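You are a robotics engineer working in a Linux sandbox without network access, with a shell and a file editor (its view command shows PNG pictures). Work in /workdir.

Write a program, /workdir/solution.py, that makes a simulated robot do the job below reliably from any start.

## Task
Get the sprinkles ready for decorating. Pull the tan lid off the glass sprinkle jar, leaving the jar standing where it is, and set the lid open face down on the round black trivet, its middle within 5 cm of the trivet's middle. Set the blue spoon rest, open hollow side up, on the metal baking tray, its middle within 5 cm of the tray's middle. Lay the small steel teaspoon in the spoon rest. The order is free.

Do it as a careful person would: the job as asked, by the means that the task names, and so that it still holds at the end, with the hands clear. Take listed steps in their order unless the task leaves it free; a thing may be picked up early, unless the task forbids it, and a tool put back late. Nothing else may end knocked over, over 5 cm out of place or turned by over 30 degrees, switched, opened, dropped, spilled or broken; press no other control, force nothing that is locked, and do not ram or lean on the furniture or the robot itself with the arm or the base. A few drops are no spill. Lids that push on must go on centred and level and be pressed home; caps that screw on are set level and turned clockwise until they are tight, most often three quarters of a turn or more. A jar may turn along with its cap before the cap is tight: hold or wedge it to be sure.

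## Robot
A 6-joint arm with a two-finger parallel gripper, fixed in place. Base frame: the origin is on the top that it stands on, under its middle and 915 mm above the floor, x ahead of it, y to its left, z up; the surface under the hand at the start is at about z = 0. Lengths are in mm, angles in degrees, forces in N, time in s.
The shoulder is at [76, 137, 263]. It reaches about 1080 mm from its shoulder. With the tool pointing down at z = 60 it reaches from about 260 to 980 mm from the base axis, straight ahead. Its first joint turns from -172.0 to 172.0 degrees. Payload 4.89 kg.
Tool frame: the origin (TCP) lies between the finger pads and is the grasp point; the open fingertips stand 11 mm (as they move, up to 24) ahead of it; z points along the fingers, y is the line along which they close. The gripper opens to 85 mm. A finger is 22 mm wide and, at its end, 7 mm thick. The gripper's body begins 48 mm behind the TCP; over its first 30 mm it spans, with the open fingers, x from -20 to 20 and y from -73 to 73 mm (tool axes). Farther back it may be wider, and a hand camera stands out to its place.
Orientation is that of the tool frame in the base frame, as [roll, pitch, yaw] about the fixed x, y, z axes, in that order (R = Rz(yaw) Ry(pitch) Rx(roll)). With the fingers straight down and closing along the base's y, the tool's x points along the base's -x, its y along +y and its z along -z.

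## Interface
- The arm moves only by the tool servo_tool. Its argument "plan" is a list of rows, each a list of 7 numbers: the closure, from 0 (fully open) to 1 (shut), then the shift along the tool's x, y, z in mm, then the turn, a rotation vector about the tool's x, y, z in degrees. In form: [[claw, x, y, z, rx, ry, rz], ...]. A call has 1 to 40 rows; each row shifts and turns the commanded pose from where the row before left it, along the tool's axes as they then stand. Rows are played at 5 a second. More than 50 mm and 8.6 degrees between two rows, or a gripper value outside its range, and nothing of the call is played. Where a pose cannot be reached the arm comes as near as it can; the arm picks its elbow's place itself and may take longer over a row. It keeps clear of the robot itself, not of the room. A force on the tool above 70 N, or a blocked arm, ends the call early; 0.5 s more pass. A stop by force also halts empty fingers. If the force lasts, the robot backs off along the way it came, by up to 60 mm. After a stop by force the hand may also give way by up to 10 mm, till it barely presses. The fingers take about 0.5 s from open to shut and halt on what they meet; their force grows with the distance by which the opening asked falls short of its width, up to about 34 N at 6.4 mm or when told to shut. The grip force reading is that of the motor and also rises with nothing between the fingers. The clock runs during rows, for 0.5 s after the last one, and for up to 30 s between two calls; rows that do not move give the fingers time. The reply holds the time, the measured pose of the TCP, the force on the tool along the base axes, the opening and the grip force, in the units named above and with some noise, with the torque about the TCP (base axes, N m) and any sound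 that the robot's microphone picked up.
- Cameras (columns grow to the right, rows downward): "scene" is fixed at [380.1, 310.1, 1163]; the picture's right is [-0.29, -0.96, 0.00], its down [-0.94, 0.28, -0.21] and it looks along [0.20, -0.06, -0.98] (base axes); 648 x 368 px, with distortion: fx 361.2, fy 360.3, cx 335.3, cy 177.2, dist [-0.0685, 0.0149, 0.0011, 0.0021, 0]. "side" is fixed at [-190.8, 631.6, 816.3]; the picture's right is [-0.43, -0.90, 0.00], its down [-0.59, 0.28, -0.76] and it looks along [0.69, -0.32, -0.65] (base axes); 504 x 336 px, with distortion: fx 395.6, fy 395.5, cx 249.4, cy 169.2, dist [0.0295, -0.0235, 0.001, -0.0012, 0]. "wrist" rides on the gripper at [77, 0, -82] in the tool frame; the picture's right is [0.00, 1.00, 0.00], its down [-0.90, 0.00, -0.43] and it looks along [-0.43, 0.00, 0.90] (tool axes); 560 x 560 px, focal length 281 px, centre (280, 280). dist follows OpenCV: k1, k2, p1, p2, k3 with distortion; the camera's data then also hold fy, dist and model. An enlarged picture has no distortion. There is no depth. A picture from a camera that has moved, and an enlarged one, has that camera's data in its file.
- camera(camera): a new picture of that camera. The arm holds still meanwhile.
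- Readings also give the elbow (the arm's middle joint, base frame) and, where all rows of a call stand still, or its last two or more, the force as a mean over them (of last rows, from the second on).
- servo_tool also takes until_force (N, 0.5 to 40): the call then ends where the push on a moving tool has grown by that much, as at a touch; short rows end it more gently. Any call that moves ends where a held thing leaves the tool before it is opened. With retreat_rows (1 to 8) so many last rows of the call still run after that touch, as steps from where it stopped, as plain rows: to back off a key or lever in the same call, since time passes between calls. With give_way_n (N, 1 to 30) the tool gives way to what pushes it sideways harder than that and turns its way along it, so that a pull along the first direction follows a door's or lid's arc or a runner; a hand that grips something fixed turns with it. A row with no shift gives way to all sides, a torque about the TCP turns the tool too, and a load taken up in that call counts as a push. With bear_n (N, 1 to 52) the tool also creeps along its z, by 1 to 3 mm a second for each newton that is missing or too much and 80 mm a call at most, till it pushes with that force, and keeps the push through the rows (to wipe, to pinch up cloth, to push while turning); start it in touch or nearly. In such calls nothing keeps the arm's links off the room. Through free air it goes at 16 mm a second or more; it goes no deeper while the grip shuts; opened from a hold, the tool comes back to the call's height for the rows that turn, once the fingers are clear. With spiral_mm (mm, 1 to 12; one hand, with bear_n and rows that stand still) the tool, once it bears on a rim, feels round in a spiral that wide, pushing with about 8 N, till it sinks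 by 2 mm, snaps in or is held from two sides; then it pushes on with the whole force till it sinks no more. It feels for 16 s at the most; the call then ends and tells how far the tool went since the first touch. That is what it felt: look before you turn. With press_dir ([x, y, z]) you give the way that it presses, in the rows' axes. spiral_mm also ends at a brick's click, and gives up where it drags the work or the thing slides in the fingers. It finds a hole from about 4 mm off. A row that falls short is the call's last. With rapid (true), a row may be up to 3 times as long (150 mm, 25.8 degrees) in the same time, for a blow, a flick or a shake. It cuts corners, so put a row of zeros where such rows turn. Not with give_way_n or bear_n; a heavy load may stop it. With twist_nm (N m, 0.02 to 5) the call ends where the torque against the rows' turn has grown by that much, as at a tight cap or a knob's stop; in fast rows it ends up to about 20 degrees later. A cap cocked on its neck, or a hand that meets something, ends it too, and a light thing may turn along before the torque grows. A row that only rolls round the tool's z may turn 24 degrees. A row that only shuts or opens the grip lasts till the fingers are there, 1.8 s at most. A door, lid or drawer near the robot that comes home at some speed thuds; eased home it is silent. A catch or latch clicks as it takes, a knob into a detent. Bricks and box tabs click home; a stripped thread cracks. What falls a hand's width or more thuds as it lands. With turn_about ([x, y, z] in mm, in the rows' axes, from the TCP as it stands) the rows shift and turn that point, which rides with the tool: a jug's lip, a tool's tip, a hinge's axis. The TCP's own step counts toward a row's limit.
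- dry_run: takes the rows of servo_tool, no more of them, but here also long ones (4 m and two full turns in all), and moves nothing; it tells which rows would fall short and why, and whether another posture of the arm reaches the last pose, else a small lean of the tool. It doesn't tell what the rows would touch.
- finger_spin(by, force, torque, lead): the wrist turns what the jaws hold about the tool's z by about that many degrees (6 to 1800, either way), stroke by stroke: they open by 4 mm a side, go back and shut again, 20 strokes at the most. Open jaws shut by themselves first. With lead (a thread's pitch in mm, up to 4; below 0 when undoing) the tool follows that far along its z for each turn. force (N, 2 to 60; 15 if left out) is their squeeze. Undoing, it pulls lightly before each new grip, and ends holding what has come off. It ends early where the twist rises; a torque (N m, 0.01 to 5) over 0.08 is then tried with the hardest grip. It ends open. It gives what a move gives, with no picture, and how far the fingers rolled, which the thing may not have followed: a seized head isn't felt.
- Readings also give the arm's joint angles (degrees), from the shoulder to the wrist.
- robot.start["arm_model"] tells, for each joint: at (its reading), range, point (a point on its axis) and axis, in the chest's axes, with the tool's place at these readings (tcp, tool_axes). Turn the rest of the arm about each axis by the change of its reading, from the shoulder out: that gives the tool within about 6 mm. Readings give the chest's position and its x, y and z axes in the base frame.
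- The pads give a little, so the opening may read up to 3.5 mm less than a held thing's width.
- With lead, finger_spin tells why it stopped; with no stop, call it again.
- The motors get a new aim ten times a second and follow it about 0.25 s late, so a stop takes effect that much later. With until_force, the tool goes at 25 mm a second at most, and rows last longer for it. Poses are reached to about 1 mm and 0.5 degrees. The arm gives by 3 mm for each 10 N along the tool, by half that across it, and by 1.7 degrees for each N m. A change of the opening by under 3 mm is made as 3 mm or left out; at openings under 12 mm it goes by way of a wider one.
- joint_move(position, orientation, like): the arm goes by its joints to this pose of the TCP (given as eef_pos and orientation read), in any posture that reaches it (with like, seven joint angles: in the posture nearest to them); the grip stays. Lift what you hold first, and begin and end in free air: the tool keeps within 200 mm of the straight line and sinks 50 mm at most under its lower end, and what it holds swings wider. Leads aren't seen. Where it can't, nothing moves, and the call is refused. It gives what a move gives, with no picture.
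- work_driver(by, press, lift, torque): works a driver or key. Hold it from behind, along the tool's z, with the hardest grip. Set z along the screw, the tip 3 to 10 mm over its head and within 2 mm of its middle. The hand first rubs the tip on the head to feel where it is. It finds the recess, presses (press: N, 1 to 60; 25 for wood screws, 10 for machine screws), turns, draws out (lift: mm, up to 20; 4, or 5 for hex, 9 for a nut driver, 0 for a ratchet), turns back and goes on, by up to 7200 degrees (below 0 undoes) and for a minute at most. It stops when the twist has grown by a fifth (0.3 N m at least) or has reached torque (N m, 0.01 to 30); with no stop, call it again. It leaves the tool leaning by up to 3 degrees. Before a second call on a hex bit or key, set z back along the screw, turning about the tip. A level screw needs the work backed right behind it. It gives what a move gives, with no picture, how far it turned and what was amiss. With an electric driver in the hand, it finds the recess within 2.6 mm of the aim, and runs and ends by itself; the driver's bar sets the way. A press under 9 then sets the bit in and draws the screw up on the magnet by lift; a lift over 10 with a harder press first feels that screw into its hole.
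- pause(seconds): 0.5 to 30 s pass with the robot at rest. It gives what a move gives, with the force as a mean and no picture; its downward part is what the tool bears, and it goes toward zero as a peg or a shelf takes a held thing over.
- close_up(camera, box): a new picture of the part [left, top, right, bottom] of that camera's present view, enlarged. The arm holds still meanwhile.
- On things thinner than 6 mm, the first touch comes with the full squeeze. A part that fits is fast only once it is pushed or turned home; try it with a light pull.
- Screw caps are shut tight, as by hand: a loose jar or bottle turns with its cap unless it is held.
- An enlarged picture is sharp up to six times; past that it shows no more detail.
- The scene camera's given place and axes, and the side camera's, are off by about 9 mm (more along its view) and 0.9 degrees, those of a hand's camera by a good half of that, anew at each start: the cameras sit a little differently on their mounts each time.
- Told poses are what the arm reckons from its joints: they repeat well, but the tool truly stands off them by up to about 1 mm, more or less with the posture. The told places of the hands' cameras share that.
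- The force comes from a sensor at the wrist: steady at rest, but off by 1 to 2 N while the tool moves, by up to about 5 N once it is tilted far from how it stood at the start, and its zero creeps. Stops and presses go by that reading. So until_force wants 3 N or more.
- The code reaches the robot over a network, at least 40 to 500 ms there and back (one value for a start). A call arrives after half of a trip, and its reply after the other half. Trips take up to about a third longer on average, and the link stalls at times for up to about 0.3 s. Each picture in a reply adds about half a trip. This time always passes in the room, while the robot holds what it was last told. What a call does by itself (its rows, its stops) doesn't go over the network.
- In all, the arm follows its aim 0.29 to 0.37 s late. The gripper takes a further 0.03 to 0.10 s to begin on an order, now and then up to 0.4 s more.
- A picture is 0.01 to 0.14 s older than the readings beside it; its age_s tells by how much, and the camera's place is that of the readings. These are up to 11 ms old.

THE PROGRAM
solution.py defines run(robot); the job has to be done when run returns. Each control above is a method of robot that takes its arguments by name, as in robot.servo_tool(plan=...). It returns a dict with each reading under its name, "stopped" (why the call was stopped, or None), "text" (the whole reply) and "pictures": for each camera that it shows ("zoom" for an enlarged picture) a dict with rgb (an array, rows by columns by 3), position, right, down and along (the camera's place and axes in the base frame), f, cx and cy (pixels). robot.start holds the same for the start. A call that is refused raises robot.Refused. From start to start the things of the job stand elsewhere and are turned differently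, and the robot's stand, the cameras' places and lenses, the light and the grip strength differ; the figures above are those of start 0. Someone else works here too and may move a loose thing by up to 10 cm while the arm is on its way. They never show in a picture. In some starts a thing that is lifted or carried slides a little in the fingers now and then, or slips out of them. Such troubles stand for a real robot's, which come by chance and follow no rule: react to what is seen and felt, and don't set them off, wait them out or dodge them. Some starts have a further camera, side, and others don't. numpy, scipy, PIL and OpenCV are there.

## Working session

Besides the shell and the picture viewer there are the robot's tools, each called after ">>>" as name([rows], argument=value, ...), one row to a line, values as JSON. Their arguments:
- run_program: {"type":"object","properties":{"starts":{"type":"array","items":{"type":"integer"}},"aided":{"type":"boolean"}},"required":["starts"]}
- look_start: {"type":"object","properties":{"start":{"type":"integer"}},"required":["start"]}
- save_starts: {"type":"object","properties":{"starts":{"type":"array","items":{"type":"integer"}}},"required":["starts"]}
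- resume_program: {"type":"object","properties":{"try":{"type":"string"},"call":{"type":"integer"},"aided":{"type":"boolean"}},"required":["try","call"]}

Start 0 reads:
time_s: 0.0
eef_pos: [436.3, 91.6, 334.3]
orientation: [179.9, 0.0, 180.0]
force: [0.0, 0.0, 0.0]
wrist_torque: [0.0, 0.0, 0.0]
gripper_width: 85.1
grasp_force: 0.0
joint angles: [-6.6, -16.0, 0.0, 120.0, 104.1, 89.9, -6.6]
elbow: [-54.9, 19.9, 672.2]
chest position: [0.0, -0.1, 263.1]
chest axes: [[1.0, 0.0, 0.0], [0.0, 1.0, 0.0], [0.0, 0.0, 1.0]]
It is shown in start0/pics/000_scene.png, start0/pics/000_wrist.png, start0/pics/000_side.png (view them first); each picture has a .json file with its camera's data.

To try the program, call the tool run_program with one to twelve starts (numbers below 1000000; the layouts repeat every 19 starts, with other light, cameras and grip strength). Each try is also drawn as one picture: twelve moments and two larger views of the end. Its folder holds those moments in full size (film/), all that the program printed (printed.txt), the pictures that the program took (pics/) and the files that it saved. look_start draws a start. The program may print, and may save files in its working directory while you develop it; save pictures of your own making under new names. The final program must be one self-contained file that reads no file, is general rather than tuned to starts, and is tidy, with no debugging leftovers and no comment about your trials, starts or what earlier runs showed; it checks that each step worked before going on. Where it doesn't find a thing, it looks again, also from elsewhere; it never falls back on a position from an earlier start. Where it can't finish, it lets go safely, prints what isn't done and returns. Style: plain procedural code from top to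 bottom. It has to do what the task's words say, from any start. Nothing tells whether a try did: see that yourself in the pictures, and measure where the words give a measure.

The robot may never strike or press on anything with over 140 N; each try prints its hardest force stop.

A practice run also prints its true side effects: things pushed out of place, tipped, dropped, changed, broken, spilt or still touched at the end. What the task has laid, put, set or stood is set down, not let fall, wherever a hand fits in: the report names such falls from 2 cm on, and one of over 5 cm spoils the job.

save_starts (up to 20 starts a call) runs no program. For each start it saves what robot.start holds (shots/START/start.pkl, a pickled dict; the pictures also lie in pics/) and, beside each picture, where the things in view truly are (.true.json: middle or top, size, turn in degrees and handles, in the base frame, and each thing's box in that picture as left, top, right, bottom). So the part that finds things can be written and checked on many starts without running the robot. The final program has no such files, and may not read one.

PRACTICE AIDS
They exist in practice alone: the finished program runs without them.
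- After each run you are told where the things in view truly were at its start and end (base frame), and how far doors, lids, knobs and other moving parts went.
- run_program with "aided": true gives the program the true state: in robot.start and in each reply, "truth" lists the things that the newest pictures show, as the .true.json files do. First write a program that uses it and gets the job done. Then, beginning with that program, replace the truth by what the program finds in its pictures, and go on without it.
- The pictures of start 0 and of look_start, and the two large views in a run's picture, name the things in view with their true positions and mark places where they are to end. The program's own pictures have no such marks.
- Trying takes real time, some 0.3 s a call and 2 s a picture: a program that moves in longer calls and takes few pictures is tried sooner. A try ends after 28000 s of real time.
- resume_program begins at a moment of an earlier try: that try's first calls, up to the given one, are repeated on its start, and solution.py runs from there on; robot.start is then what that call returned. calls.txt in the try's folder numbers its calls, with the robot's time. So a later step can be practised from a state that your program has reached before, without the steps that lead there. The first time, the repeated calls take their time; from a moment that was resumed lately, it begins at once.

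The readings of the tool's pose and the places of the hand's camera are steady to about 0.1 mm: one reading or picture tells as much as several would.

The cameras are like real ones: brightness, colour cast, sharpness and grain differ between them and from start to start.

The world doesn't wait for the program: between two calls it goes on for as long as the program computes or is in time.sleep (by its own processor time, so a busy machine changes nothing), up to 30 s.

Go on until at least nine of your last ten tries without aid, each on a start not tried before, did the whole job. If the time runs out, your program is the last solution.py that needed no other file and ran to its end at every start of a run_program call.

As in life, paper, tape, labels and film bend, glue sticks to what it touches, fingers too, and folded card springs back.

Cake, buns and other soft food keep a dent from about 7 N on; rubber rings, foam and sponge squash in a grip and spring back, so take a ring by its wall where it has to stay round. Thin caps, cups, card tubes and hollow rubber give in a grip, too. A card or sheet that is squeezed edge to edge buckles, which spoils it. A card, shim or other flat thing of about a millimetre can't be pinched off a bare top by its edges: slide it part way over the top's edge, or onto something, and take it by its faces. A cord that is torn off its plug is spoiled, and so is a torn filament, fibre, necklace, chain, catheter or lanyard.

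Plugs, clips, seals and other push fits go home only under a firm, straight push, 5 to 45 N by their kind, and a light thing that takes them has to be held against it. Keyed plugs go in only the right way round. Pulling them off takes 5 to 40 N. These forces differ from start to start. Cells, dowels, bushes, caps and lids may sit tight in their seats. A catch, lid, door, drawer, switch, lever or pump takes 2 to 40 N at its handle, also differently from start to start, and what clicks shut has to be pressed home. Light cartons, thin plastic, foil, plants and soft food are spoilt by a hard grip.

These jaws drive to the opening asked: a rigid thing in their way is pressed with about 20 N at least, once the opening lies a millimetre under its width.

```bash
cd /workdir; ls -laR . | head -50; for f in start0/pics/*.json; do echo $f; cat $f; echo; done; nproc; free -g; python3 -c "import sys,numpy,scipy,cv2,PIL;print(sys.version,numpy.__version__,scipy.__version__,cv2.__version__,PIL.__version__)"; pip list 2>/dev/null
```

```text
.:
total 16
drwxr-xr-x  4 agent agent 4096 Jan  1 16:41 .
drwxr-xr-x 22 root  root  4096 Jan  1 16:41 ..
drwxr-xr-x  2 agent agent 4096 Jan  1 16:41 pics
drwxr-xr-x  3 agent agent 4096 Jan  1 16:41 start0

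./pics:
total 8
drwxr-xr-x 2 agent agent 4096 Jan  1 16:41 .
drwxr-xr-x 4 agent agent 4096 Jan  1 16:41 ..

./start0:
total 12
drwxr-xr-x 3 agent agent 4096 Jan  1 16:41 .
drwxr-xr-x 4 agent agent 4096 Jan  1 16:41 ..
drwxr-xr-x 2 agent agent 4096 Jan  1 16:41 pics

./start0/pics:
total 1180
drwxr-xr-x 2 agent agent   4096 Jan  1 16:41 .
drwxr-xr-x 3 agent agent   4096 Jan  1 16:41 ..
-rw-r--r-- 1 agent agent    274 Jan  1  1970 000_scene.json
-rw-r--r-- 1 agent agent 363937 Jan  1  1970 000_scene.png
-rw-r--r-- 1 agent agent    274 Jan  1  1970 000_side.json
-rw-r--r-- 1 agent agent 315849 Jan  1  1970 000_side.png
-rw-r--r-- 1 agent agent    188 Jan  1  1970 000_wrist.json
-rw-r--r-- 1 agent agent 502724 Jan  1  1970 000_wrist.png
start0/pics/000_scene.json
{"position": [380.1, 310.1, 1163.0], "right": [-0.2904, -0.9569, 0.0], "down": [-0.936, 0.2841, -0.2079], "along": [0.1989, -0.0604, -0.9782], "f": 361.2, "cx": 335.3, "cy": 177.2, "fy": 360.3, "dist": [-0.0685, 0.0149, 0.0011, 0.0021, 0], "model": "radial", "age_s": 0.038}
start0/pics/000_side.json
{"position": [-190.8, 631.6, 816.3], "right": [-0.4273, -0.9041, 0.0], "down": [-0.5887, 0.2782, -0.759], "along": [0.6862, -0.3243, -0.6511], "f": 395.6, "cx": 249.4, "cy": 169.2, "fy": 395.5, "dist": [0.0295, -0.0235, 0.001, -0.0012, 0], "model": "radial", "age_s": 0.019}
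start0/pics/000_wrist.json
{"position": [358.7, 91.4, 415.1], "right": [-0.0, 1.0, 0.0023], "down": [0.9027, -0.001, 0.4302], "along": [0.4302, 0.0021, -0.9027], "f": 280.9, "cx": 280.0, "cy": 280.0, "age_s": 0.039}
2
               total        used        free      shared  buff/cache   available
Mem:               3           0           3           0           0           3
Swap:              0           0           0
3.13.15 (main, Aug  5 2026, 12:25:43) [GCC 15.3.0] 2.3.5 1.16.1 4.12.0 12.3.0
```

View /workdir/start0/pics/000_scene.png

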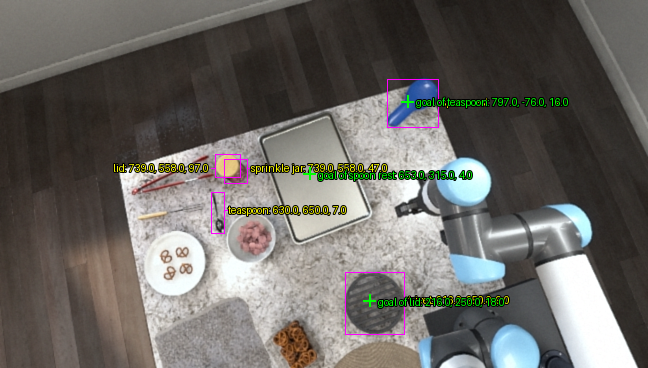

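View /workdir/start0/pics/000_wrist.png

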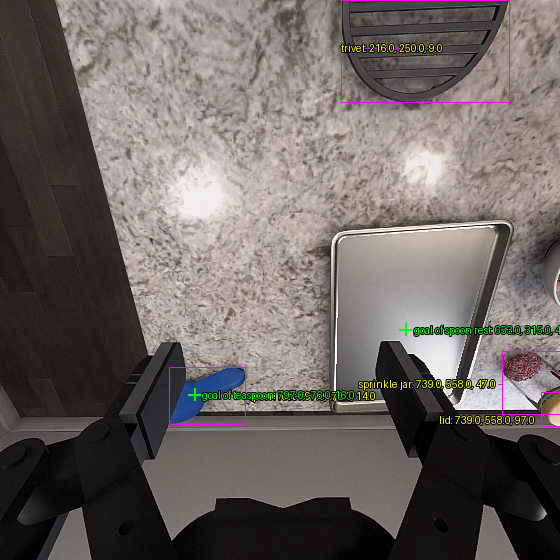

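View /workdir/start0/pics/000_side.png

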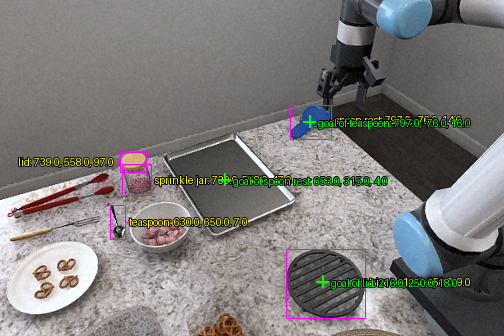

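>>> save_starts(starts=[0,1,2,3,4,5,6,7,8,9,10,11,12,13,14,15,16,17,18])

```text
shots/0: start.pkl, pics/000_scene.true.json, pics/000_wrist.true.json, pics/000_side.true.json
shots/1: start.pkl, pics/000_scene.true.json, pics/000_wrist.true.json, pics/000_side.true.json
shots/2: start.pkl, pics/000_scene.true.json, pics/000_wrist.true.json, pics/000_side.true.json
shots/3: start.pkl, pics/000_scene.true.json, pics/000_wrist.true.json, pics/000_side.true.json
shots/4: start.pkl, pics/000_scene.true.json, pics/000_wrist.true.json, pics/000_side.true.json
shots/5: start.pkl, pics/000_scene.true.json, pics/000_wrist.true.json, pics/000_side.true.json
shots/6: start.pkl, pics/000_scene.true.json, pics/000_wrist.true.json, pics/000_side.true.json
shots/7: start.pkl, pics/000_scene.true.json, pics/000_wrist.true.json, pics/000_side.true.json
shots/8: start.pkl, pics/000_scene.true.json, pics/000_wrist.true.json, pics/000_side.true.json
shots/9: start.pkl, pics/000_scene.true.json, pics/000_wrist.true.json, pics/000_side.true.json
shots/10: start.pkl, pics/000_scene.true.json, pics/000_wrist.true.json, pics/000_side.true.json
shots/11: start.pkl, pics/000_scene.true.json, pics/000_wrist.true.json, pics/000_side.true.json
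shots/12: start.pkl, pics/000_scene.true.json, pics/000_wrist.true.json, pics/000_side.true.json
shots/13: start.pkl, pics/000_scene.true.json, pics/000_wrist.true.json, pics/000_side.true.json
shots/14: start.pkl, pics/000_scene.true.json, pics/000_wrist.true.json, pics/000_side.true.json
shots/15: start.pkl, pics/000_scene.true.json, pics/000_wrist.true.json, pics/000_side.true.json
shots/16: start.pkl, pics/000_scene.true.json, pics/000_wrist.true.json, pics/000_side.true.json
shots/17: start.pkl, pics/000_scene.true.json, pics/000_wrist.true.json, pics/000_side.true.json
shots/18: start.pkl, pics/000_scene.true.json, pics/000_wrist.true.json, pics/000_side.true.json
```

```bash
cd /workdir; ls shots/0 shots/0/pics; cat shots/0/pics/000_scene.true.json; echo; python3 -c "
import pickle
d=pickle.load(open('shots/0/start.pkl','rb'))
for k,v in d.items():
    if k=='pictures':
        for c,p in v.items():
            print(c,{a:(b if a!='rgb' else b.shape) for a,b in p.items()})
    else: print(k,':',v)
"
```

```text
shots/0:
pics
start.pkl

shots/0/pics:
000_scene.json
000_scene.png
000_scene.true.json
000_side.json
000_side.png
000_side.true.json
000_wrist.json
000_wrist.png
000_wrist.true.json
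{"time_s": 0.0, "things": [{"name": "sprinkle jar", "centre": [739.0, 558.0, 47.0], "size": [70.0, 70.0, 94.0], "yaw": 115.0, "tilt": 0, "foot_top_z": [0.0, 94.0], "box": [224, 159, 247, 183]}, {"name": "lid", "centre": [739.0, 558.0, 97.0], "size": [70.0, 70.0, 25.0], "yaw": 115.0, "tilt": 0, "foot_top_z": [84.0, 110.0], "box": [215, 154, 240, 177]}, {"name": "trivet", "top": [216.0, 250.0, 18.0], "size": [122.0, 122.0], "yaw": -88.0}, {"name": "spoon rest", "centre": [797.0, -76.0, 14.0], "size": [218.0, 95.0, 28.0], "yaw": -63.0, "tilt": 0, "foot_top_z": [0.0, 28.0], "box": [387, 79, 438, 127]}, {"name": "baking sheet", "top": [653.0, 315.0, 4.0], "size": [355.0, 235.0], "yaw": -176.0}, {"name": "teaspoon", "centre": [630.0, 650.0, 7.0], "size": [140.0, 29.0, 14.0], "yaw": -180.0, "tilt": 0, "foot_top_z": [0.0, 14.0], "handles": [[649.0, 650.0, 7.0]], "box": [211, 192, 224, 233]}, {"name": "trivet", "centre": [216.0, 250.0, 9.0], "size": [180.0, 180.0, 18.0], "yaw": -88.0, "tilt": 0, "foot_top_z": [0.0, 18.0], "box": [345, 272, 404, 334]}]}
stopped : None
text : time_s: 0.0
eef_pos: [436.3, 91.6, 334.3]
orientation: [179.9, 0.0, 180.0]
force: [0.0, 0.0, 0.0]
wrist_torque: [0.0, 0.0, 0.0]
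gripper_width: 85.1
grasp_force: 0.0
joint angles: [-6.6, -16.0, 0.0, 120.0, 104.1, 89.9, -6.6]
elbow: [-54.9, 19.9, 672.2]
chest position: [0.0, -0.1, 263.1]
chest axes: [[1.0, 0.0, 0.0], [0.0, 1.0, 0.0], [0.0, 0.0, 1.0]]
time_s : 0.0
eef_pos : [436.3, 91.6, 334.3]
orientation : [179.9, 0.0, 180.0]
force : [0.0, 0.0, 0.0]
wrist_torque : [0.0, 0.0, 0.0]
gripper_width : 85.1
grasp_force : 0.0
joint angles : [-6.6, -16.0, 0.0, 120.0, 104.1, 89.9, -6.6]
elbow : [-54.9, 19.9, 672.2]
chest position : [0.0, -0.1, 263.1]
chest axes : [[1.0, 0.0, 0.0], [0.0, 1.0, 0.0], [0.0, 0.0, 1.0]]
scene {'position': array([ 380.1,  310.1, 1163. ]), 'right': array([-0.2904, -0.9569,  0.    ]), 'down': array([-0.936 ,  0.2841, -0.2079]), 'along': array([ 0.1989, -0.0604, -0.9782]), 'f': 361.2, 'cx': 335.3, 'cy': 177.2, 'fy': 360.3, 'dist': array([-0.0685,  0.0149,  0.0011,  0.0021,  0.    ]), 'model': 'radial', 'age_s': 0.038, 'rgb': (368, 648, 3)}
wrist {'position': array([358.7,  91.4, 415.1]), 'right': array([-0.    ,  1.    ,  0.0023]), 'down': array([ 0.9027, -0.001 ,  0.4302]), 'along': array([ 0.4302,  0.0021, -0.9027]), 'f': 280.9, 'cx': 280.0, 'cy': 280.0, 'age_s': 0.039, 'rgb': (560, 560, 3)}
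side {'position': array([-190.8,  631.6,  816.3]), 'right': array([-0.4273, -0.9041,  0.    ]), 'down': array([-0.5887,  0.2782, -0.759 ]), 'along': array([ 0.6862, -0.3243, -0.6511]), 'f': 395.6, 'cx': 249.4, 'cy': 169.2, 'fy': 395.5, 'dist': array([ 0.0295, -0.0235,  0.001 , -0.0012,  0.    ]), 'model': 'radial', 'age_s': 0.019, 'rgb': (336, 504, 3)}
arm_model : {'at': [-6.64, -15.97, 0.0, 120.05, 104.08, 89.9, -6.6], 'range': [[-170.0, 170.0], [-95.0, 112.0], [0.0, 0.0], [2.0, 164.0], [-66.0, 273.0], [-170.0, 170.0], [-175.0, 175.0]], 'point': [[60.0, 0.0, 0.0], [76.0, 137.1, 0.0], [76.0, 137.1, 0.0], [-55.3, 20.5, 408.6], [322.4, -23.5, 313.3], [337.0, 102.7, 313.3], [436.4, 91.3, 213.3]], 'axis': [[0.0, 0.0, 1.0], [0.1156, 0.9933, 0.0], [0.0, 0.0, 0.0], [0.1156, 0.9933, 0.0], [-0.1156, -0.9933, 0.0], [-0.9933, 0.1156, 0.0001], [0.0001, 0.0017, -1.0]], 'slides': [False, False, False, False, False, False, False], 'tcp': [436.4, 91.5, 71.2], 'tool_axes': [[-1.0, 0.0006, -0.0001], [0.0006, 1.0, 0.0017], [0.0001, 0.0017, -1.0]]}
```

```bash
cd /workdir; python3 -c "
import pickle,json,numpy as np,cv2
ims=[]
for s in range(19):
    d=pickle.load(open(f'shots/{s}/start.pkl','rb'))
    print('--',s,d['eef_pos'],d['orientation'],d['joint angles'],d['scene']['position'] if 'scene' in d else '', list(d.keys())[-5:])
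    T={}
    for c in ['scene','wrist','side']:
        try: t=json.load(open(f'shots/{s}/pics/000_{c}.true.json'))
        except: continue
        for x in t['things']:
            k=(x['name'],'top' in x)
            T.setdefault(k,[x,[]])[1].append(c)
    for k,(x,cs) in sorted(T.items()):
        print('   ',x['name'],x.get('centre',x.get('top')),x['size'],x['yaw'],x.get('tilt'),x.get('foot_top_z'),x.get('handles',''),cs)
"
```

```text
-- 0 [436.3, 91.6, 334.3] [179.9, 0.0, 180.0] [-6.6, -16.0, 0.0, 120.0, 104.1, 89.9, -6.6]  ['elbow', 'chest position', 'chest axes', 'pictures', 'arm_model']
    baking sheet [653.0, 315.0, 4.0] [355.0, 235.0] -176.0 None None  ['scene', 'wrist', 'side']
    lid [739.0, 558.0, 97.0] [70.0, 70.0, 25.0] 115.0 0 [84.0, 110.0]  ['scene', 'wrist', 'side']
    spoon rest [797.0, -76.0, 14.0] [218.0, 95.0, 28.0] -63.0 0 [0.0, 28.0]  ['scene', 'wrist', 'side']
    sprinkle jar [739.0, 558.0, 47.0] [70.0, 70.0, 94.0] 115.0 0 [0.0, 94.0]  ['scene', 'wrist', 'side']
    teaspoon [630.0, 650.0, 7.0] [140.0, 29.0, 14.0] -180.0 0 [0.0, 14.0] [[649.0, 650.0, 7.0]] ['scene', 'wrist', 'side']
    trivet [216.0, 250.0, 9.0] [180.0, 180.0, 18.0] -88.0 0 [0.0, 18.0]  ['scene', 'wrist', 'side']
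    trivet [216.0, 250.0, 18.0] [122.0, 122.0] -88.0 None None  ['scene', 'wrist', 'side']
-- 1 [509.2, -240.9, 309.4] [180.0, 0.0, -180.0] [-43.4, 3.2, 0.0, 107.0, 110.3, 90.0, -43.5]  ['elbow', 'chest position', 'chest axes', 'pictures', 'arm_model']
    baking sheet [440.0, -11.0, 4.0] [355.0, 235.0] 135.0 None None  ['scene', 'wrist', 'side']
    baking tray [440.0, -11.0, 9.0] [390.0, 270.0, 18.0] 135.0 0 [0.0, 18.0]  ['scene', 'wrist', 'side']
    lid [720.0, 57.0, 97.0] [70.0, 70.0, 25.0] -87.0 0 [84.0, 110.0]  ['scene', 'wrist', 'side']
    spoon rest [330.0, -287.0, 14.0] [218.0, 95.0, 28.0] 101.0 0 [0.0, 28.0]  ['scene', 'wrist', 'side']
    sprinkle jar [720.0, 57.0, 47.0] [70.0, 70.0, 94.0] -87.0 0 [0.0, 94.0]  ['scene', 'wrist', 'side']
    teaspoon [759.0, 128.0, 7.0] [140.0, 29.0, 14.0] -45.0 0 [0.0, 14.0] [[745.0, 142.0, 7.0]] ['scene', 'wrist', 'side']
    trivet [129.0, 234.0, 18.0] [122.0, 122.0] 102.0 None None  ['scene', 'wrist', 'side']
-- 2 [401.0, -363.7, 279.7] [180.0, 0.0, 180.0] [-62.4, 3.4, 0.0, 111.6, 115.0, 90.0, -62.5]  ['elbow', 'chest position', 'chest axes', 'pictures', 'arm_model']
    baking sheet [640.0, -251.0, 4.0] [355.0, 235.0] 137.0 None None  ['scene', 'wrist', 'side']
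    baking tray [640.0, -251.0, 9.0] [390.0, 270.0, 18.0] 137.0 0 [0.0, 18.0]  ['scene', 'wrist', 'side']
    lid [827.0, -89.0, 97.0] [70.0, 70.0, 25.0] -167.0 0 [84.0, 110.0]  ['scene', 'wrist', 'side']
    spoon rest [507.0, -555.0, 14.0] [218.0, 95.0, 28.0] -72.0 0 [0.0, 28.0]  ['scene', 'wrist', 'side']
    sprinkle jar [827.0, -89.0, 47.0] [70.0, 70.0, 94.0] -167.0 0 [0.0, 94.0]  ['scene', 'wrist', 'side']
    teaspoon [905.0, 14.0, 7.0] [140.0, 29.0, 14.0] 135.0 0 [0.0, 14.0] [[919.0, 1.0, 7.0]] ['scene', 'wrist', 'side']
    trivet [260.0, -86.0, 9.0] [180.0, 180.0, 18.0] 128.0 0 [0.0, 18.0]  ['scene', 'wrist', 'side']
    trivet [260.0, -86.0, 18.0] [122.0, 122.0] 128.0 None None  ['scene', 'wrist', 'side']
-- 3 [286.9, -448.5, 341.3] [179.9, 0.1, -179.9] [-78.7, 0.9, 0.0, 104.5, 105.4, 89.9, -78.7]  ['elbow', 'chest position', 'chest axes', 'pictures', 'arm_model']
    baking sheet [643.0, -308.0, 4.0] [355.0, 235.0] -60.0 None None  ['scene', 'wrist', 'side']
    lid [882.0, -150.0, 97.0] [70.0, 70.0, 25.0] -104.0 0 [84.0, 110.0]  ['scene', 'wrist', 'side']
    spoon rest [505.0, -600.0, 14.0] [218.0, 95.0, 28.0] -6.0 0 [0.0, 28.0]  ['scene', 'wrist', 'side']
    sprinkle jar [882.0, -150.0, 47.0] [70.0, 70.0, 94.0] -104.0 0 [0.0, 94.0]  ['scene', 'wrist', 'side']
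    teaspoon [905.0, 14.0, 7.0] [140.0, 29.0, 14.0] 135.0 0 [0.0, 14.0] [[919.0, 1.0, 7.0]] ['scene', 'wrist', 'side']
    trivet [416.0, 29.0, 18.0] [122.0, 122.0] 27.0 None None  ['scene', 'wrist', 'side']
-- 4 [496.3, -143.4, 379.6] [-180.0, -0.1, -179.8] [-35.1, -6.4, 0.0, 105.7, 99.3, 90.1, -35.3]  ['elbow', 'chest position', 'chest axes', 'pictures', 'arm_model']
    baking sheet [365.0, 66.0, 4.0] [355.0, 235.0] 123.0 None None  ['scene', 'wrist', 'side']
    baking tray [365.0, 66.0, 9.0] [390.0, 270.0, 18.0] 123.0 0 [0.0, 18.0]  ['scene', 'wrist', 'side']
    lid [766.0, 105.0, 97.0] [70.0, 70.0, 25.0] -123.0 0 [84.0, 110.0]  ['scene', 'wrist', 'side']
    spoon rest [324.0, -322.0, 14.0] [218.0, 95.0, 28.0] -118.0 0 [0.0, 28.0]  ['scene', 'wrist', 'side']
    sprinkle jar [766.0, 105.0, 47.0] [70.0, 70.0, 94.0] -123.0 0 [0.0, 94.0]  ['scene', 'wrist', 'side']
    teaspoon [588.0, 427.0, 7.0] [140.0, 29.0, 14.0] -39.0 0 [0.0, 14.0] [[573.0, 439.0, 7.0]] ['scene', 'wrist', 'side']
    trivet [12.0, 316.0, 19.0] [122.0, 122.0] -13.0 None None  ['scene', 'wrist', 'side']
-- 5 [553.9, 223.7, 322.1] [-180.0, 0.1, 180.0] [10.1, 7.1, 0.0, 100.9, 108.1, 90.0, 10.0]  ['elbow', 'chest position', 'chest axes', 'pictures', 'arm_model']
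    baking sheet [677.0, -346.0, 4.0] [355.0, 235.0] 137.0 None None  ['scene', 'wrist', 'side']
    lid [921.0, -165.0, 97.0] [70.0, 70.0, 25.0] 18.0 0 [84.0, 110.0]  ['scene', 'wrist', 'side']
    plain pretzel [531.0, 244.0, 40.0] [46.0, 37.0, 9.0] -111.0 9 [32.0, 48.0]  ['scene', 'scene', 'scene', 'scene', 'scene', 'scene', 'scene', 'scene', 'scene', 'wrist', 'wrist', 'wrist', 'wrist', 'wrist', 'wrist', 'wrist', 'wrist', 'wrist', 'side', 'side', 'side', 'side', 'side', 'side', 'side', 'side', 'side']Traceback (most recent call last):
  File "<string>", line 15, in <module>
    print('   ',x['name'],x.get('centre',x.get('top')),x['size'],x['yaw'],x.get('tilt'),x.get('foot_top_z'),x.get('handles',''),cs)
                                                       ~^^^^^^^^
KeyError: 'size'
```

```bash
cd /workdir; python3 -c "
import pickle,json,numpy as np,cv2
ims=[]
for s in range(19):
    d=pickle.load(open(f'shots/{s}/start.pkl','rb'))
    print('--',s,d['eef_pos'],d['pictures']['scene']['position'],d['pictures']['scene']['along'],d['pictures']['scene']['rgb'].shape,d['pictures']['scene']['f'],list(d['pictures']))
    T={}
    for c in ['scene','wrist','side']:
        try: t=json.load(open(f'shots/{s}/pics/000_{c}.true.json'))
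        except: continue
        for x in t['things']:
            k=(x['name'],'top' in x)
            T.setdefault(k,[x,set()])[1].add(c[:2])
    for k,(x,cs) in sorted(T.items()):
        if k==('baking tray',False) or k==('trivet',False) or k[0]=='sprinkle jar': continue
        print('   ',x['name'],x.get('centre',x.get('top')),x.get('size'),x.get('yaw'),x.get('tilt'),x.get('foot_top_z'),''.join(sorted(cs)))
"
python3 -c "
import cv2,numpy as np
for k in range(0,19,6):
    ims=[]
    for s in range(k,k+6):
        try:
            im=cv2.imread(f'/workdir/shots/{s}/pics/000_scene.png'); im=cv2.resize(im,(648,368))
            cv2.putText(im,str(s),(5,25),0,1,(0,255,255),2)
        except: im=np.zeros((368,648,3),np.uint8)
        ims.append(im)
    cv2.imwrite(f'/workdir/pics/m{k}.png',np.vstack([np.hstack(ims[i:i+2]) for i in (0,2,4)]))
"
```

```text
-- 0 [436.3, 91.6, 334.3] [ 380.1  310.1 1163. ] [ 0.1989 -0.0604 -0.9782] (368, 648, 3) 361.2 ['scene', 'wrist', 'side']
    baking sheet [653.0, 315.0, 4.0] [355.0, 235.0] -176.0 None None scsiwr
    lid [739.0, 558.0, 97.0] [70.0, 70.0, 25.0] 115.0 0 [84.0, 110.0] scsiwr
    spoon rest [797.0, -76.0, 14.0] [218.0, 95.0, 28.0] -63.0 0 [0.0, 28.0] scsiwr
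    teaspoon [630.0, 650.0, 7.0] [140.0, 29.0, 14.0] -180.0 0 [0.0, 14.0] scsiwr
    trivet [216.0, 250.0, 18.0] [122.0, 122.0] -88.0 None None scsiwr
-- 1 [509.2, -240.9, 309.4] [ 574.5  166.4 1119.4] [-0.1649 -0.118  -0.9792] (368, 648, 3) 296.6 ['scene', 'wrist', 'side']
    baking sheet [440.0, -11.0, 4.0] [355.0, 235.0] 135.0 None None scsiwr
    lid [720.0, 57.0, 97.0] [70.0, 70.0, 25.0] -87.0 0 [84.0, 110.0] scsiwr
    spoon rest [330.0, -287.0, 14.0] [218.0, 95.0, 28.0] 101.0 0 [0.0, 28.0] scsiwr
    teaspoon [759.0, 128.0, 7.0] [140.0, 29.0, 14.0] -45.0 0 [0.0, 14.0] scsiwr
    trivet [129.0, 234.0, 18.0] [122.0, 122.0] 102.0 None None scsiwr
-- 2 [401.0, -363.7, 279.7] [ 758.4   91.8 1053.1] [-0.2114 -0.2514 -0.9445] (368, 648, 3) 348.1 ['scene', 'wrist', 'side']
    baking sheet [640.0, -251.0, 4.0] [355.0, 235.0] 137.0 None None scsiwr
    lid [827.0, -89.0, 97.0] [70.0, 70.0, 25.0] -167.0 0 [84.0, 110.0] scsiwr
    spoon rest [507.0, -555.0, 14.0] [218.0, 95.0, 28.0] -72.0 0 [0.0, 28.0] scsiwr
    teaspoon [905.0, 14.0, 7.0] [140.0, 29.0, 14.0] 135.0 0 [0.0, 14.0] scsiwr
    trivet [260.0, -86.0, 18.0] [122.0, 122.0] 128.0 None None scsiwr
-- 3 [286.9, -448.5, 341.3] [ 684.5 -257.7 1126.6] [-0.1044 -0.0209 -0.9943] (368, 648, 3) 355.4 ['scene', 'wrist', 'side']
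    baking sheet [643.0, -308.0, 4.0] [355.0, 235.0] -60.0 None None scsiwr
    lid [882.0, -150.0, 97.0] [70.0, 70.0, 25.0] -104.0 0 [84.0, 110.0] scsiwr
    spoon rest [505.0, -600.0, 14.0] [218.0, 95.0, 28.0] -6.0 0 [0.0, 28.0] scsiwr
    teaspoon [905.0, 14.0, 7.0] [140.0, 29.0, 14.0] 135.0 0 [0.0, 14.0] scsiwr
    trivet [416.0, 29.0, 18.0] [122.0, 122.0] 27.0 None None scsiwr
-- 4 [496.3, -143.4, 379.6] [ 250.7  256.3 1230.3] [ 0.0515 -0.0623 -0.9967] (368, 648, 3) 347.8 ['scene', 'wrist', 'side']
    baking sheet [365.0, 66.0, 4.0] [355.0, 235.0] 123.0 None None scsiwr
    lid [766.0, 105.0, 97.0] [70.0, 70.0, 25.0] -123.0 0 [84.0, 110.0] scsiwr
    spoon rest [324.0, -322.0, 14.0] [218.0, 95.0, 28.0] -118.0 0 [0.0, 28.0] scsiwr
    teaspoon [588.0, 427.0, 7.0] [140.0, 29.0, 14.0] -39.0 0 [0.0, 14.0] scsiwr
    trivet [12.0, 316.0, 19.0] [122.0, 122.0] -13.0 None None scsiwr
-- 5 [553.9, 223.7, 322.1] [ 384.6  -95.  1139.9] [ 0.1299 -0.0945 -0.987 ] (368, 648, 3) 365.3 ['scene', 'wrist', 'side']
    baking sheet [677.0, -346.0, 4.0] [355.0, 235.0] 137.0 None None scsiwr
    lid [921.0, -165.0, 97.0] [70.0, 70.0, 25.0] 18.0 0 [84.0, 110.0] scsiwr
    plain pretzel [531.0, 244.0, 40.0] [46.0, 37.0, 9.0] -111.0 9 [32.0, 48.0] scsiwr
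    pretzel bag [475.0, 244.0, 49.0] None None None None scsiwr
    spoon rest [287.0, -334.0, 14.0] [218.0, 95.0, 28.0] -176.0 0 [0.0, 28.0] scsiwr
    teaspoon [905.0, 14.0, 7.0] [140.0, 29.0, 14.0] 135.0 0 [0.0, 14.0] scsiwr
    trivet [249.0, -16.0, 18.0] [122.0, 122.0] -44.0 None None scsiwr
-- 6 [454.1, 420.0, 344.8] [ 583.5  122.9 1153.1] [ 0.0117  0.0799 -0.9967] (368, 648, 3) 309.7 ['scene', 'wrist', 'side']
    baking sheet [630.0, 275.0, 4.0] [355.0, 235.0] -178.0 None None scsiwr
    lid [744.0, 547.0, 97.0] [70.0, 70.0, 25.0] 20.0 0 [84.0, 110.0] scsiwr
    plain pretzel [213.0, 501.0, 31.0] [46.0, 37.0, 9.0] -178.0 10 [21.0, 40.0] scsiwr
    pretzel bag [164.0, 508.0, 49.0] None None None None scsiwr
    spoon rest [639.0, -78.0, 14.0] [218.0, 95.0, 28.0] 137.0 0 [0.0, 28.0] scsiwr
    teaspoon [630.0, 650.0, 7.0] [140.0, 29.0, 14.0] 180.0 0 [0.0, 14.0] scsiwr
    trivet [285.0, 168.0, 18.0] [122.0, 122.0] -155.0 None None scsiwr
    wafer bowl [510.0, 550.0, 34.0] [150.0, 148.0, 68.0] 180.0 0 [0.0, 68.0] scsiwr
-- 7 [468.5, 61.5, 272.1] [ 708.3  115.1 1092.8] [-0.2928 -0.1719 -0.9406] (368, 648, 3) 423.6 ['scene', 'wrist', 'side']
    baking sheet [315.0, -145.0, 4.0] [355.0, 235.0] 47.0 None None scsiwr
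    lid [491.0, -379.0, 97.0] [70.0, 70.0, 25.0] -66.0 0 [84.0, 110.0] scsiwr
    plain pretzel [776.0, 6.0, 39.0] [46.0, 37.0, 9.0] 60.0 14 [27.0, 50.0] scsiwr
    pretzel bag [810.0, 20.0, 49.0] None None None None scsiwr
    spoon rest [231.0, 214.0, 14.0] [218.0, 95.0, 28.0] -51.0 0 [0.0, 28.0] scsiwr
    teaspoon [580.0, -410.0, 7.0] [140.0, 29.0, 14.0] 45.0 0 [0.0, 14.0] scsiwr
    trivet [537.0, 271.0, 18.0] [122.0, 122.0] -50.0 None None scsiwr
-- 8 [447.5, 133.9, 348.4] [ 630.7 -147.4 1122.3] [-0.0915  0.0346 -0.9952] (368, 648, 3) 314.8 ['scene', 'wrist', 'side']
    baking sheet [675.0, -216.0, 4.0] [355.0, 235.0] 137.0 None None scsiwr
    lid [909.0, -114.0, 97.0] [70.0, 70.0, 25.0] 91.0 0 [84.0, 110.0] scsiwr
    plain pretzel [524.0, 246.0, 39.0] [46.0, 37.0, 9.0] 150.0 14 [27.0, 50.0] scsiwr
    pretzel bag [510.0, 279.0, 49.0] None None None None scsiwr
    spoon rest [412.0, -327.0, 14.0] [218.0, 95.0, 28.0] 125.0 0 [0.0, 28.0] scsiwr
    teaspoon [940.0, 49.0, 7.0] [140.0, 29.0, 14.0] 135.0 0 [0.0, 14.0] scsiwr
    trivet [263.0, -31.0, 18.0] [122.0, 122.0] -41.0 None None scsiwr
-- 9 [476.2, -184.0, 358.4] [ 672.4 -184.1 1158.6] [-0.1006  0.0692 -0.9925] (368, 648, 3) 370.5 ['scene', 'wrist', 'side']
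    baking sheet [742.0, -309.0, 4.0] [355.0, 235.0] -129.0 None None scsiwr
    lid [931.0, -94.0, 97.0] [70.0, 70.0, 25.0] 103.0 0 [84.0, 110.0] scsiwr
    spoon rest [293.0, -262.0, 14.0] [218.0, 95.0, 28.0] -128.0 0 [0.0, 28.0] scsiwr
    teaspoon [940.0, 49.0, 7.0] [140.0, 29.0, 14.0] 135.0 0 [0.0, 14.0] scsiwr
    trivet [335.0, 139.0, 19.0] [122.0, 122.0] -52.0 None None scsiwr
-- 10 [435.6, -58.3, 312.1] [ 752.3  186.2 1117. ] [-0.1826 -0.2756 -0.9438] (368, 648, 3) 352.9 ['scene', 'wrist', 'side']
    baking sheet [640.0, -180.0, 4.0] [355.0, 235.0] 137.0 None None scsiwr
    lid [935.0, -112.0, 97.0] [70.0, 70.0, 25.0] -8.0 0 [84.0, 110.0] scsiwr
    plain pretzel [489.0, 281.0, 39.0] [46.0, 37.0, 9.0] 150.0 14 [27.0, 50.0] scsiwr
    spoon rest [400.0, -355.0, 14.0] [218.0, 95.0, 28.0] -118.0 0 [0.0, 28.0] scsiwr
    teaspoon [843.0, 185.0, 7.0] [140.0, 29.0, 14.0] 124.0 0 [0.0, 14.0] scsiwr
    trivet [249.0, 124.0, 19.0] [122.0, 122.0] -80.0 None None scsiwr
-- 11 [262.8, -391.4, 312.6] [ 624.4 -122.3 1133.9] [-0.0129 -0.089  -0.996 ] (368, 648, 3) 424.7 ['scene', 'wrist', 'side']
    baking sheet [640.0, -251.0, 4.0] [355.0, 235.0] 137.0 None None scsiwr
    lid [933.0, -127.0, 97.0] [70.0, 70.0, 25.0] -30.0 0 [84.0, 110.0] scsiwr
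    spoon rest [413.0, -457.0, 14.0] [218.0, 95.0, 28.0] -173.0 0 [0.0, 28.0] scsiwr
    teaspoon [868.0, 88.0, 7.0] [140.0, 29.0, 14.0] 130.0 0 [0.0, 14.0] scsiwr
    trivet [292.0, -111.0, 18.0] [122.0, 122.0] -112.0 None None scsiwr
-- 12 [444.0, -42.5, 292.5] [ 463.4 -288.6 1151.2] [ 0.0634  0.012  -0.9979] (368, 648, 3) 318.5 ['scene', 'wrist', 'side']
    baking sheet [589.0, -295.0, 4.0] [355.0, 235.0] 129.0 None None scsiwr
    lid [865.0, -260.0, 97.0] [70.0, 70.0, 25.0] 26.0 0 [84.0, 110.0] scsiwr
    plain pretzel [489.0, 210.0, 39.0] [46.0, 37.0, 9.0] 150.0 14 [27.0, 50.0] scsiwr
    pretzel bag [475.0, 244.0, 49.0] None None None None scsiwr
    spoon rest [374.0, -503.0, 14.0] [218.0, 95.0, 28.0] -18.0 0 [0.0, 28.0] scsiwr
    teaspoon [905.0, 14.0, 7.0] [140.0, 29.0, 14.0] 135.0 0 [0.0, 14.0] scsiwr
    trivet [384.0, -42.0, 18.0] [122.0, 122.0] -45.0 None None scsiwr
-- 13 [565.3, 294.7, 318.3] [ 146.7  535.1 1076.2] [ 0.3197 -0.233  -0.9184] (368, 648, 3) 482.1 ['scene', 'wrist', 'side']
    baking sheet [580.0, 325.0, 4.0] [355.0, 235.0] -178.0 None None scsiwr
    lid [706.0, 544.0, 97.0] [70.0, 70.0, 25.0] -112.0 0 [84.0, 110.0] scsiwr
    spoon rest [452.0, 29.0, 14.0] [218.0, 95.0, 28.0] -59.0 0 [0.0, 28.0] scsiwr
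    teaspoon [580.0, 700.0, 7.0] [140.0, 29.0, 14.0] -180.0 0 [0.0, 14.0] scsiwr
    trivet [194.0, 241.0, 18.0] [122.0, 122.0] -130.0 None None scsiwr
    wafer bowl [460.0, 600.0, 34.0] [150.0, 148.0, 68.0] -180.0 0 [0.0, 68.0] scsiwr
-- 14 [421.4, 177.1, 314.7] [ 437.9 -252.9 1131.1] [ 0.1203 -0.0511 -0.9914] (368, 648, 3) 392.7 ['scene', 'wrist', 'side']
    baking sheet [640.0, -251.0, 4.0] [355.0, 235.0] 137.0 None None scsiwr
    lid [887.0, -196.0, 97.0] [70.0, 70.0, 25.0] -15.0 0 [84.0, 110.0] scsiwr
    plain pretzel [489.0, 210.0, 39.0] [46.0, 37.0, 9.0] 150.0 14 [27.0, 50.0] scsiwr
    pretzel bag [475.0, 244.0, 49.0] None None None None scsiwr
    spoon rest [459.0, -528.0, 14.0] [218.0, 95.0, 28.0] -114.0 0 [0.0, 28.0] scsiwr
    teaspoon [829.0, -86.0, 7.0] [140.0, 29.0, 14.0] 26.0 0 [0.0, 14.0] scsiwr
    trivet [347.0, -78.0, 18.0] [122.0, 122.0] 140.0 None None scsiwr
-- 15 [397.2, 284.7, 275.6] [ 483.2 -252.7 1128.4] [ 0.01    0.1379 -0.9904] (368, 648, 3) 482.1 ['scene', 'wrist', 'side']
    baking sheet [579.0, -194.0, 4.0] [355.0, 235.0] 152.0 None None scsiwr
    lid [841.0, -4.0, 97.0] [70.0, 70.0, 25.0] -14.0 0 [84.0, 110.0] scsiwr
    plain pretzel [418.0, 352.0, 39.0] [46.0, 37.0, 9.0] 150.0 14 [27.0, 50.0] scsiwr
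    pretzel bag [404.0, 385.0, 49.0] None None None None scsiwr
    spoon rest [328.0, -352.0, 14.0] [218.0, 95.0, 28.0] -20.0 0 [0.0, 28.0] scsiwr
    teaspoon [856.0, 112.0, 7.0] [140.0, 29.0, 14.0] 140.0 0 [0.0, 14.0] scsiwr
    trivet [231.0, 102.0, 18.0] [122.0, 122.0] 149.0 None None scsiwr
-- 16 [477.6, -284.3, 378.3] [ 612.7   85.2 1116.4] [-0.0101 -0.2268 -0.9739] (368, 648, 3) 433.9 ['scene', 'wrist', 'side']
    baking sheet [733.0, -267.0, 4.0] [355.0, 235.0] 140.0 None None scsiwr
    lid [969.0, -197.0, 97.0] [70.0, 70.0, 25.0] -153.0 0 [84.0, 110.0] scsiwr
    spoon rest [318.0, -320.0, 14.0] [218.0, 95.0, 28.0] -22.0 0 [0.0, 28.0] scsiwr
    teaspoon [940.0, 49.0, 7.0] [140.0, 29.0, 14.0] 135.0 0 [0.0, 14.0] scsiwr
    trivet [419.0, 22.0, 18.0] [122.0, 122.0] -105.0 None None scsiwr
-- 17 [564.2, 85.2, 304.8] [ 596.7 -333.4 1175.7] [-0.0528  0.1738 -0.9834] (368, 648, 3) 440.6 ['scene', 'wrist', 'side']
    baking sheet [596.0, -250.0, 4.0] [355.0, 235.0] -30.0 None None scsiwr
    lid [974.0, -202.0, 97.0] [70.0, 70.0, 25.0] 27.0 0 [84.0, 110.0] scsiwr
    plain pretzel [489.0, 210.0, 39.0] [46.0, 37.0, 9.0] 150.0 14 [27.0, 50.0] scsiwr
    pretzel bag [475.0, 244.0, 49.0] None None None None scsiwr
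    spoon rest [298.0, -409.0, 14.0] [218.0, 95.0, 28.0] 90.0 0 [0.0, 28.0] scsiwr
    teaspoon [905.0, 14.0, 7.0] [140.0, 29.0, 14.0] 135.0 0 [0.0, 14.0] scsiwr
    trivet [273.0, -59.0, 18.0] [122.0, 122.0] -115.0 None None scsiwr
-- 18 [355.0, -487.1, 368.0] [ 900.3 -131.7 1081. ] [-0.2239 -0.1306 -0.9658] (368, 648, 3) 289.1 ['scene', 'wrist', 'side']
    baking sheet [640.0, -251.0, 4.0] [355.0, 235.0] 137.0 None None scsiwr
    lid [954.0, -190.0, 97.0] [70.0, 70.0, 25.0] 57.0 0 [84.0, 110.0] scsiwr
    spoon rest [521.0, -432.0, 14.0] [218.0, 95.0, 28.0] 138.0 0 [0.0, 28.0] scsiwr
    teaspoon [830.0, -126.0, 7.0] [140.0, 29.0, 14.0] 78.0 0 [0.0, 14.0] scsiwr
    trivet [279.0, -91.0, 18.0] [122.0, 122.0] -74.0 None None scsiwr[ WARN:0@0.356] global loadsave.cpp:275 findDecoder imread_('/workdir/shots/19/pics/000_scene.png'): can't open/read file: check file path/integrity
[ WARN:0@0.357] global loadsave.cpp:275 findDecoder imread_('/workdir/shots/20/pics/000_scene.png'): can't open/read file: check file path/integrity
[ WARN:0@0.357] global loadsave.cpp:275 findDecoder imread_('/workdir/shots/21/pics/000_scene.png'): can't open/read file: check file path/integrity
[ WARN:0@0.357] global loadsave.cpp:275 findDecoder imread_('/workdir/shots/22/pics/000_scene.png'): can't open/read file: check file path/integrity
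[ WARN:0@0.357] global loadsave.cpp:275 findDecoder imread_('/workdir/shots/23/pics/000_scene.png'): can't open/read file: check file path/integrity
```

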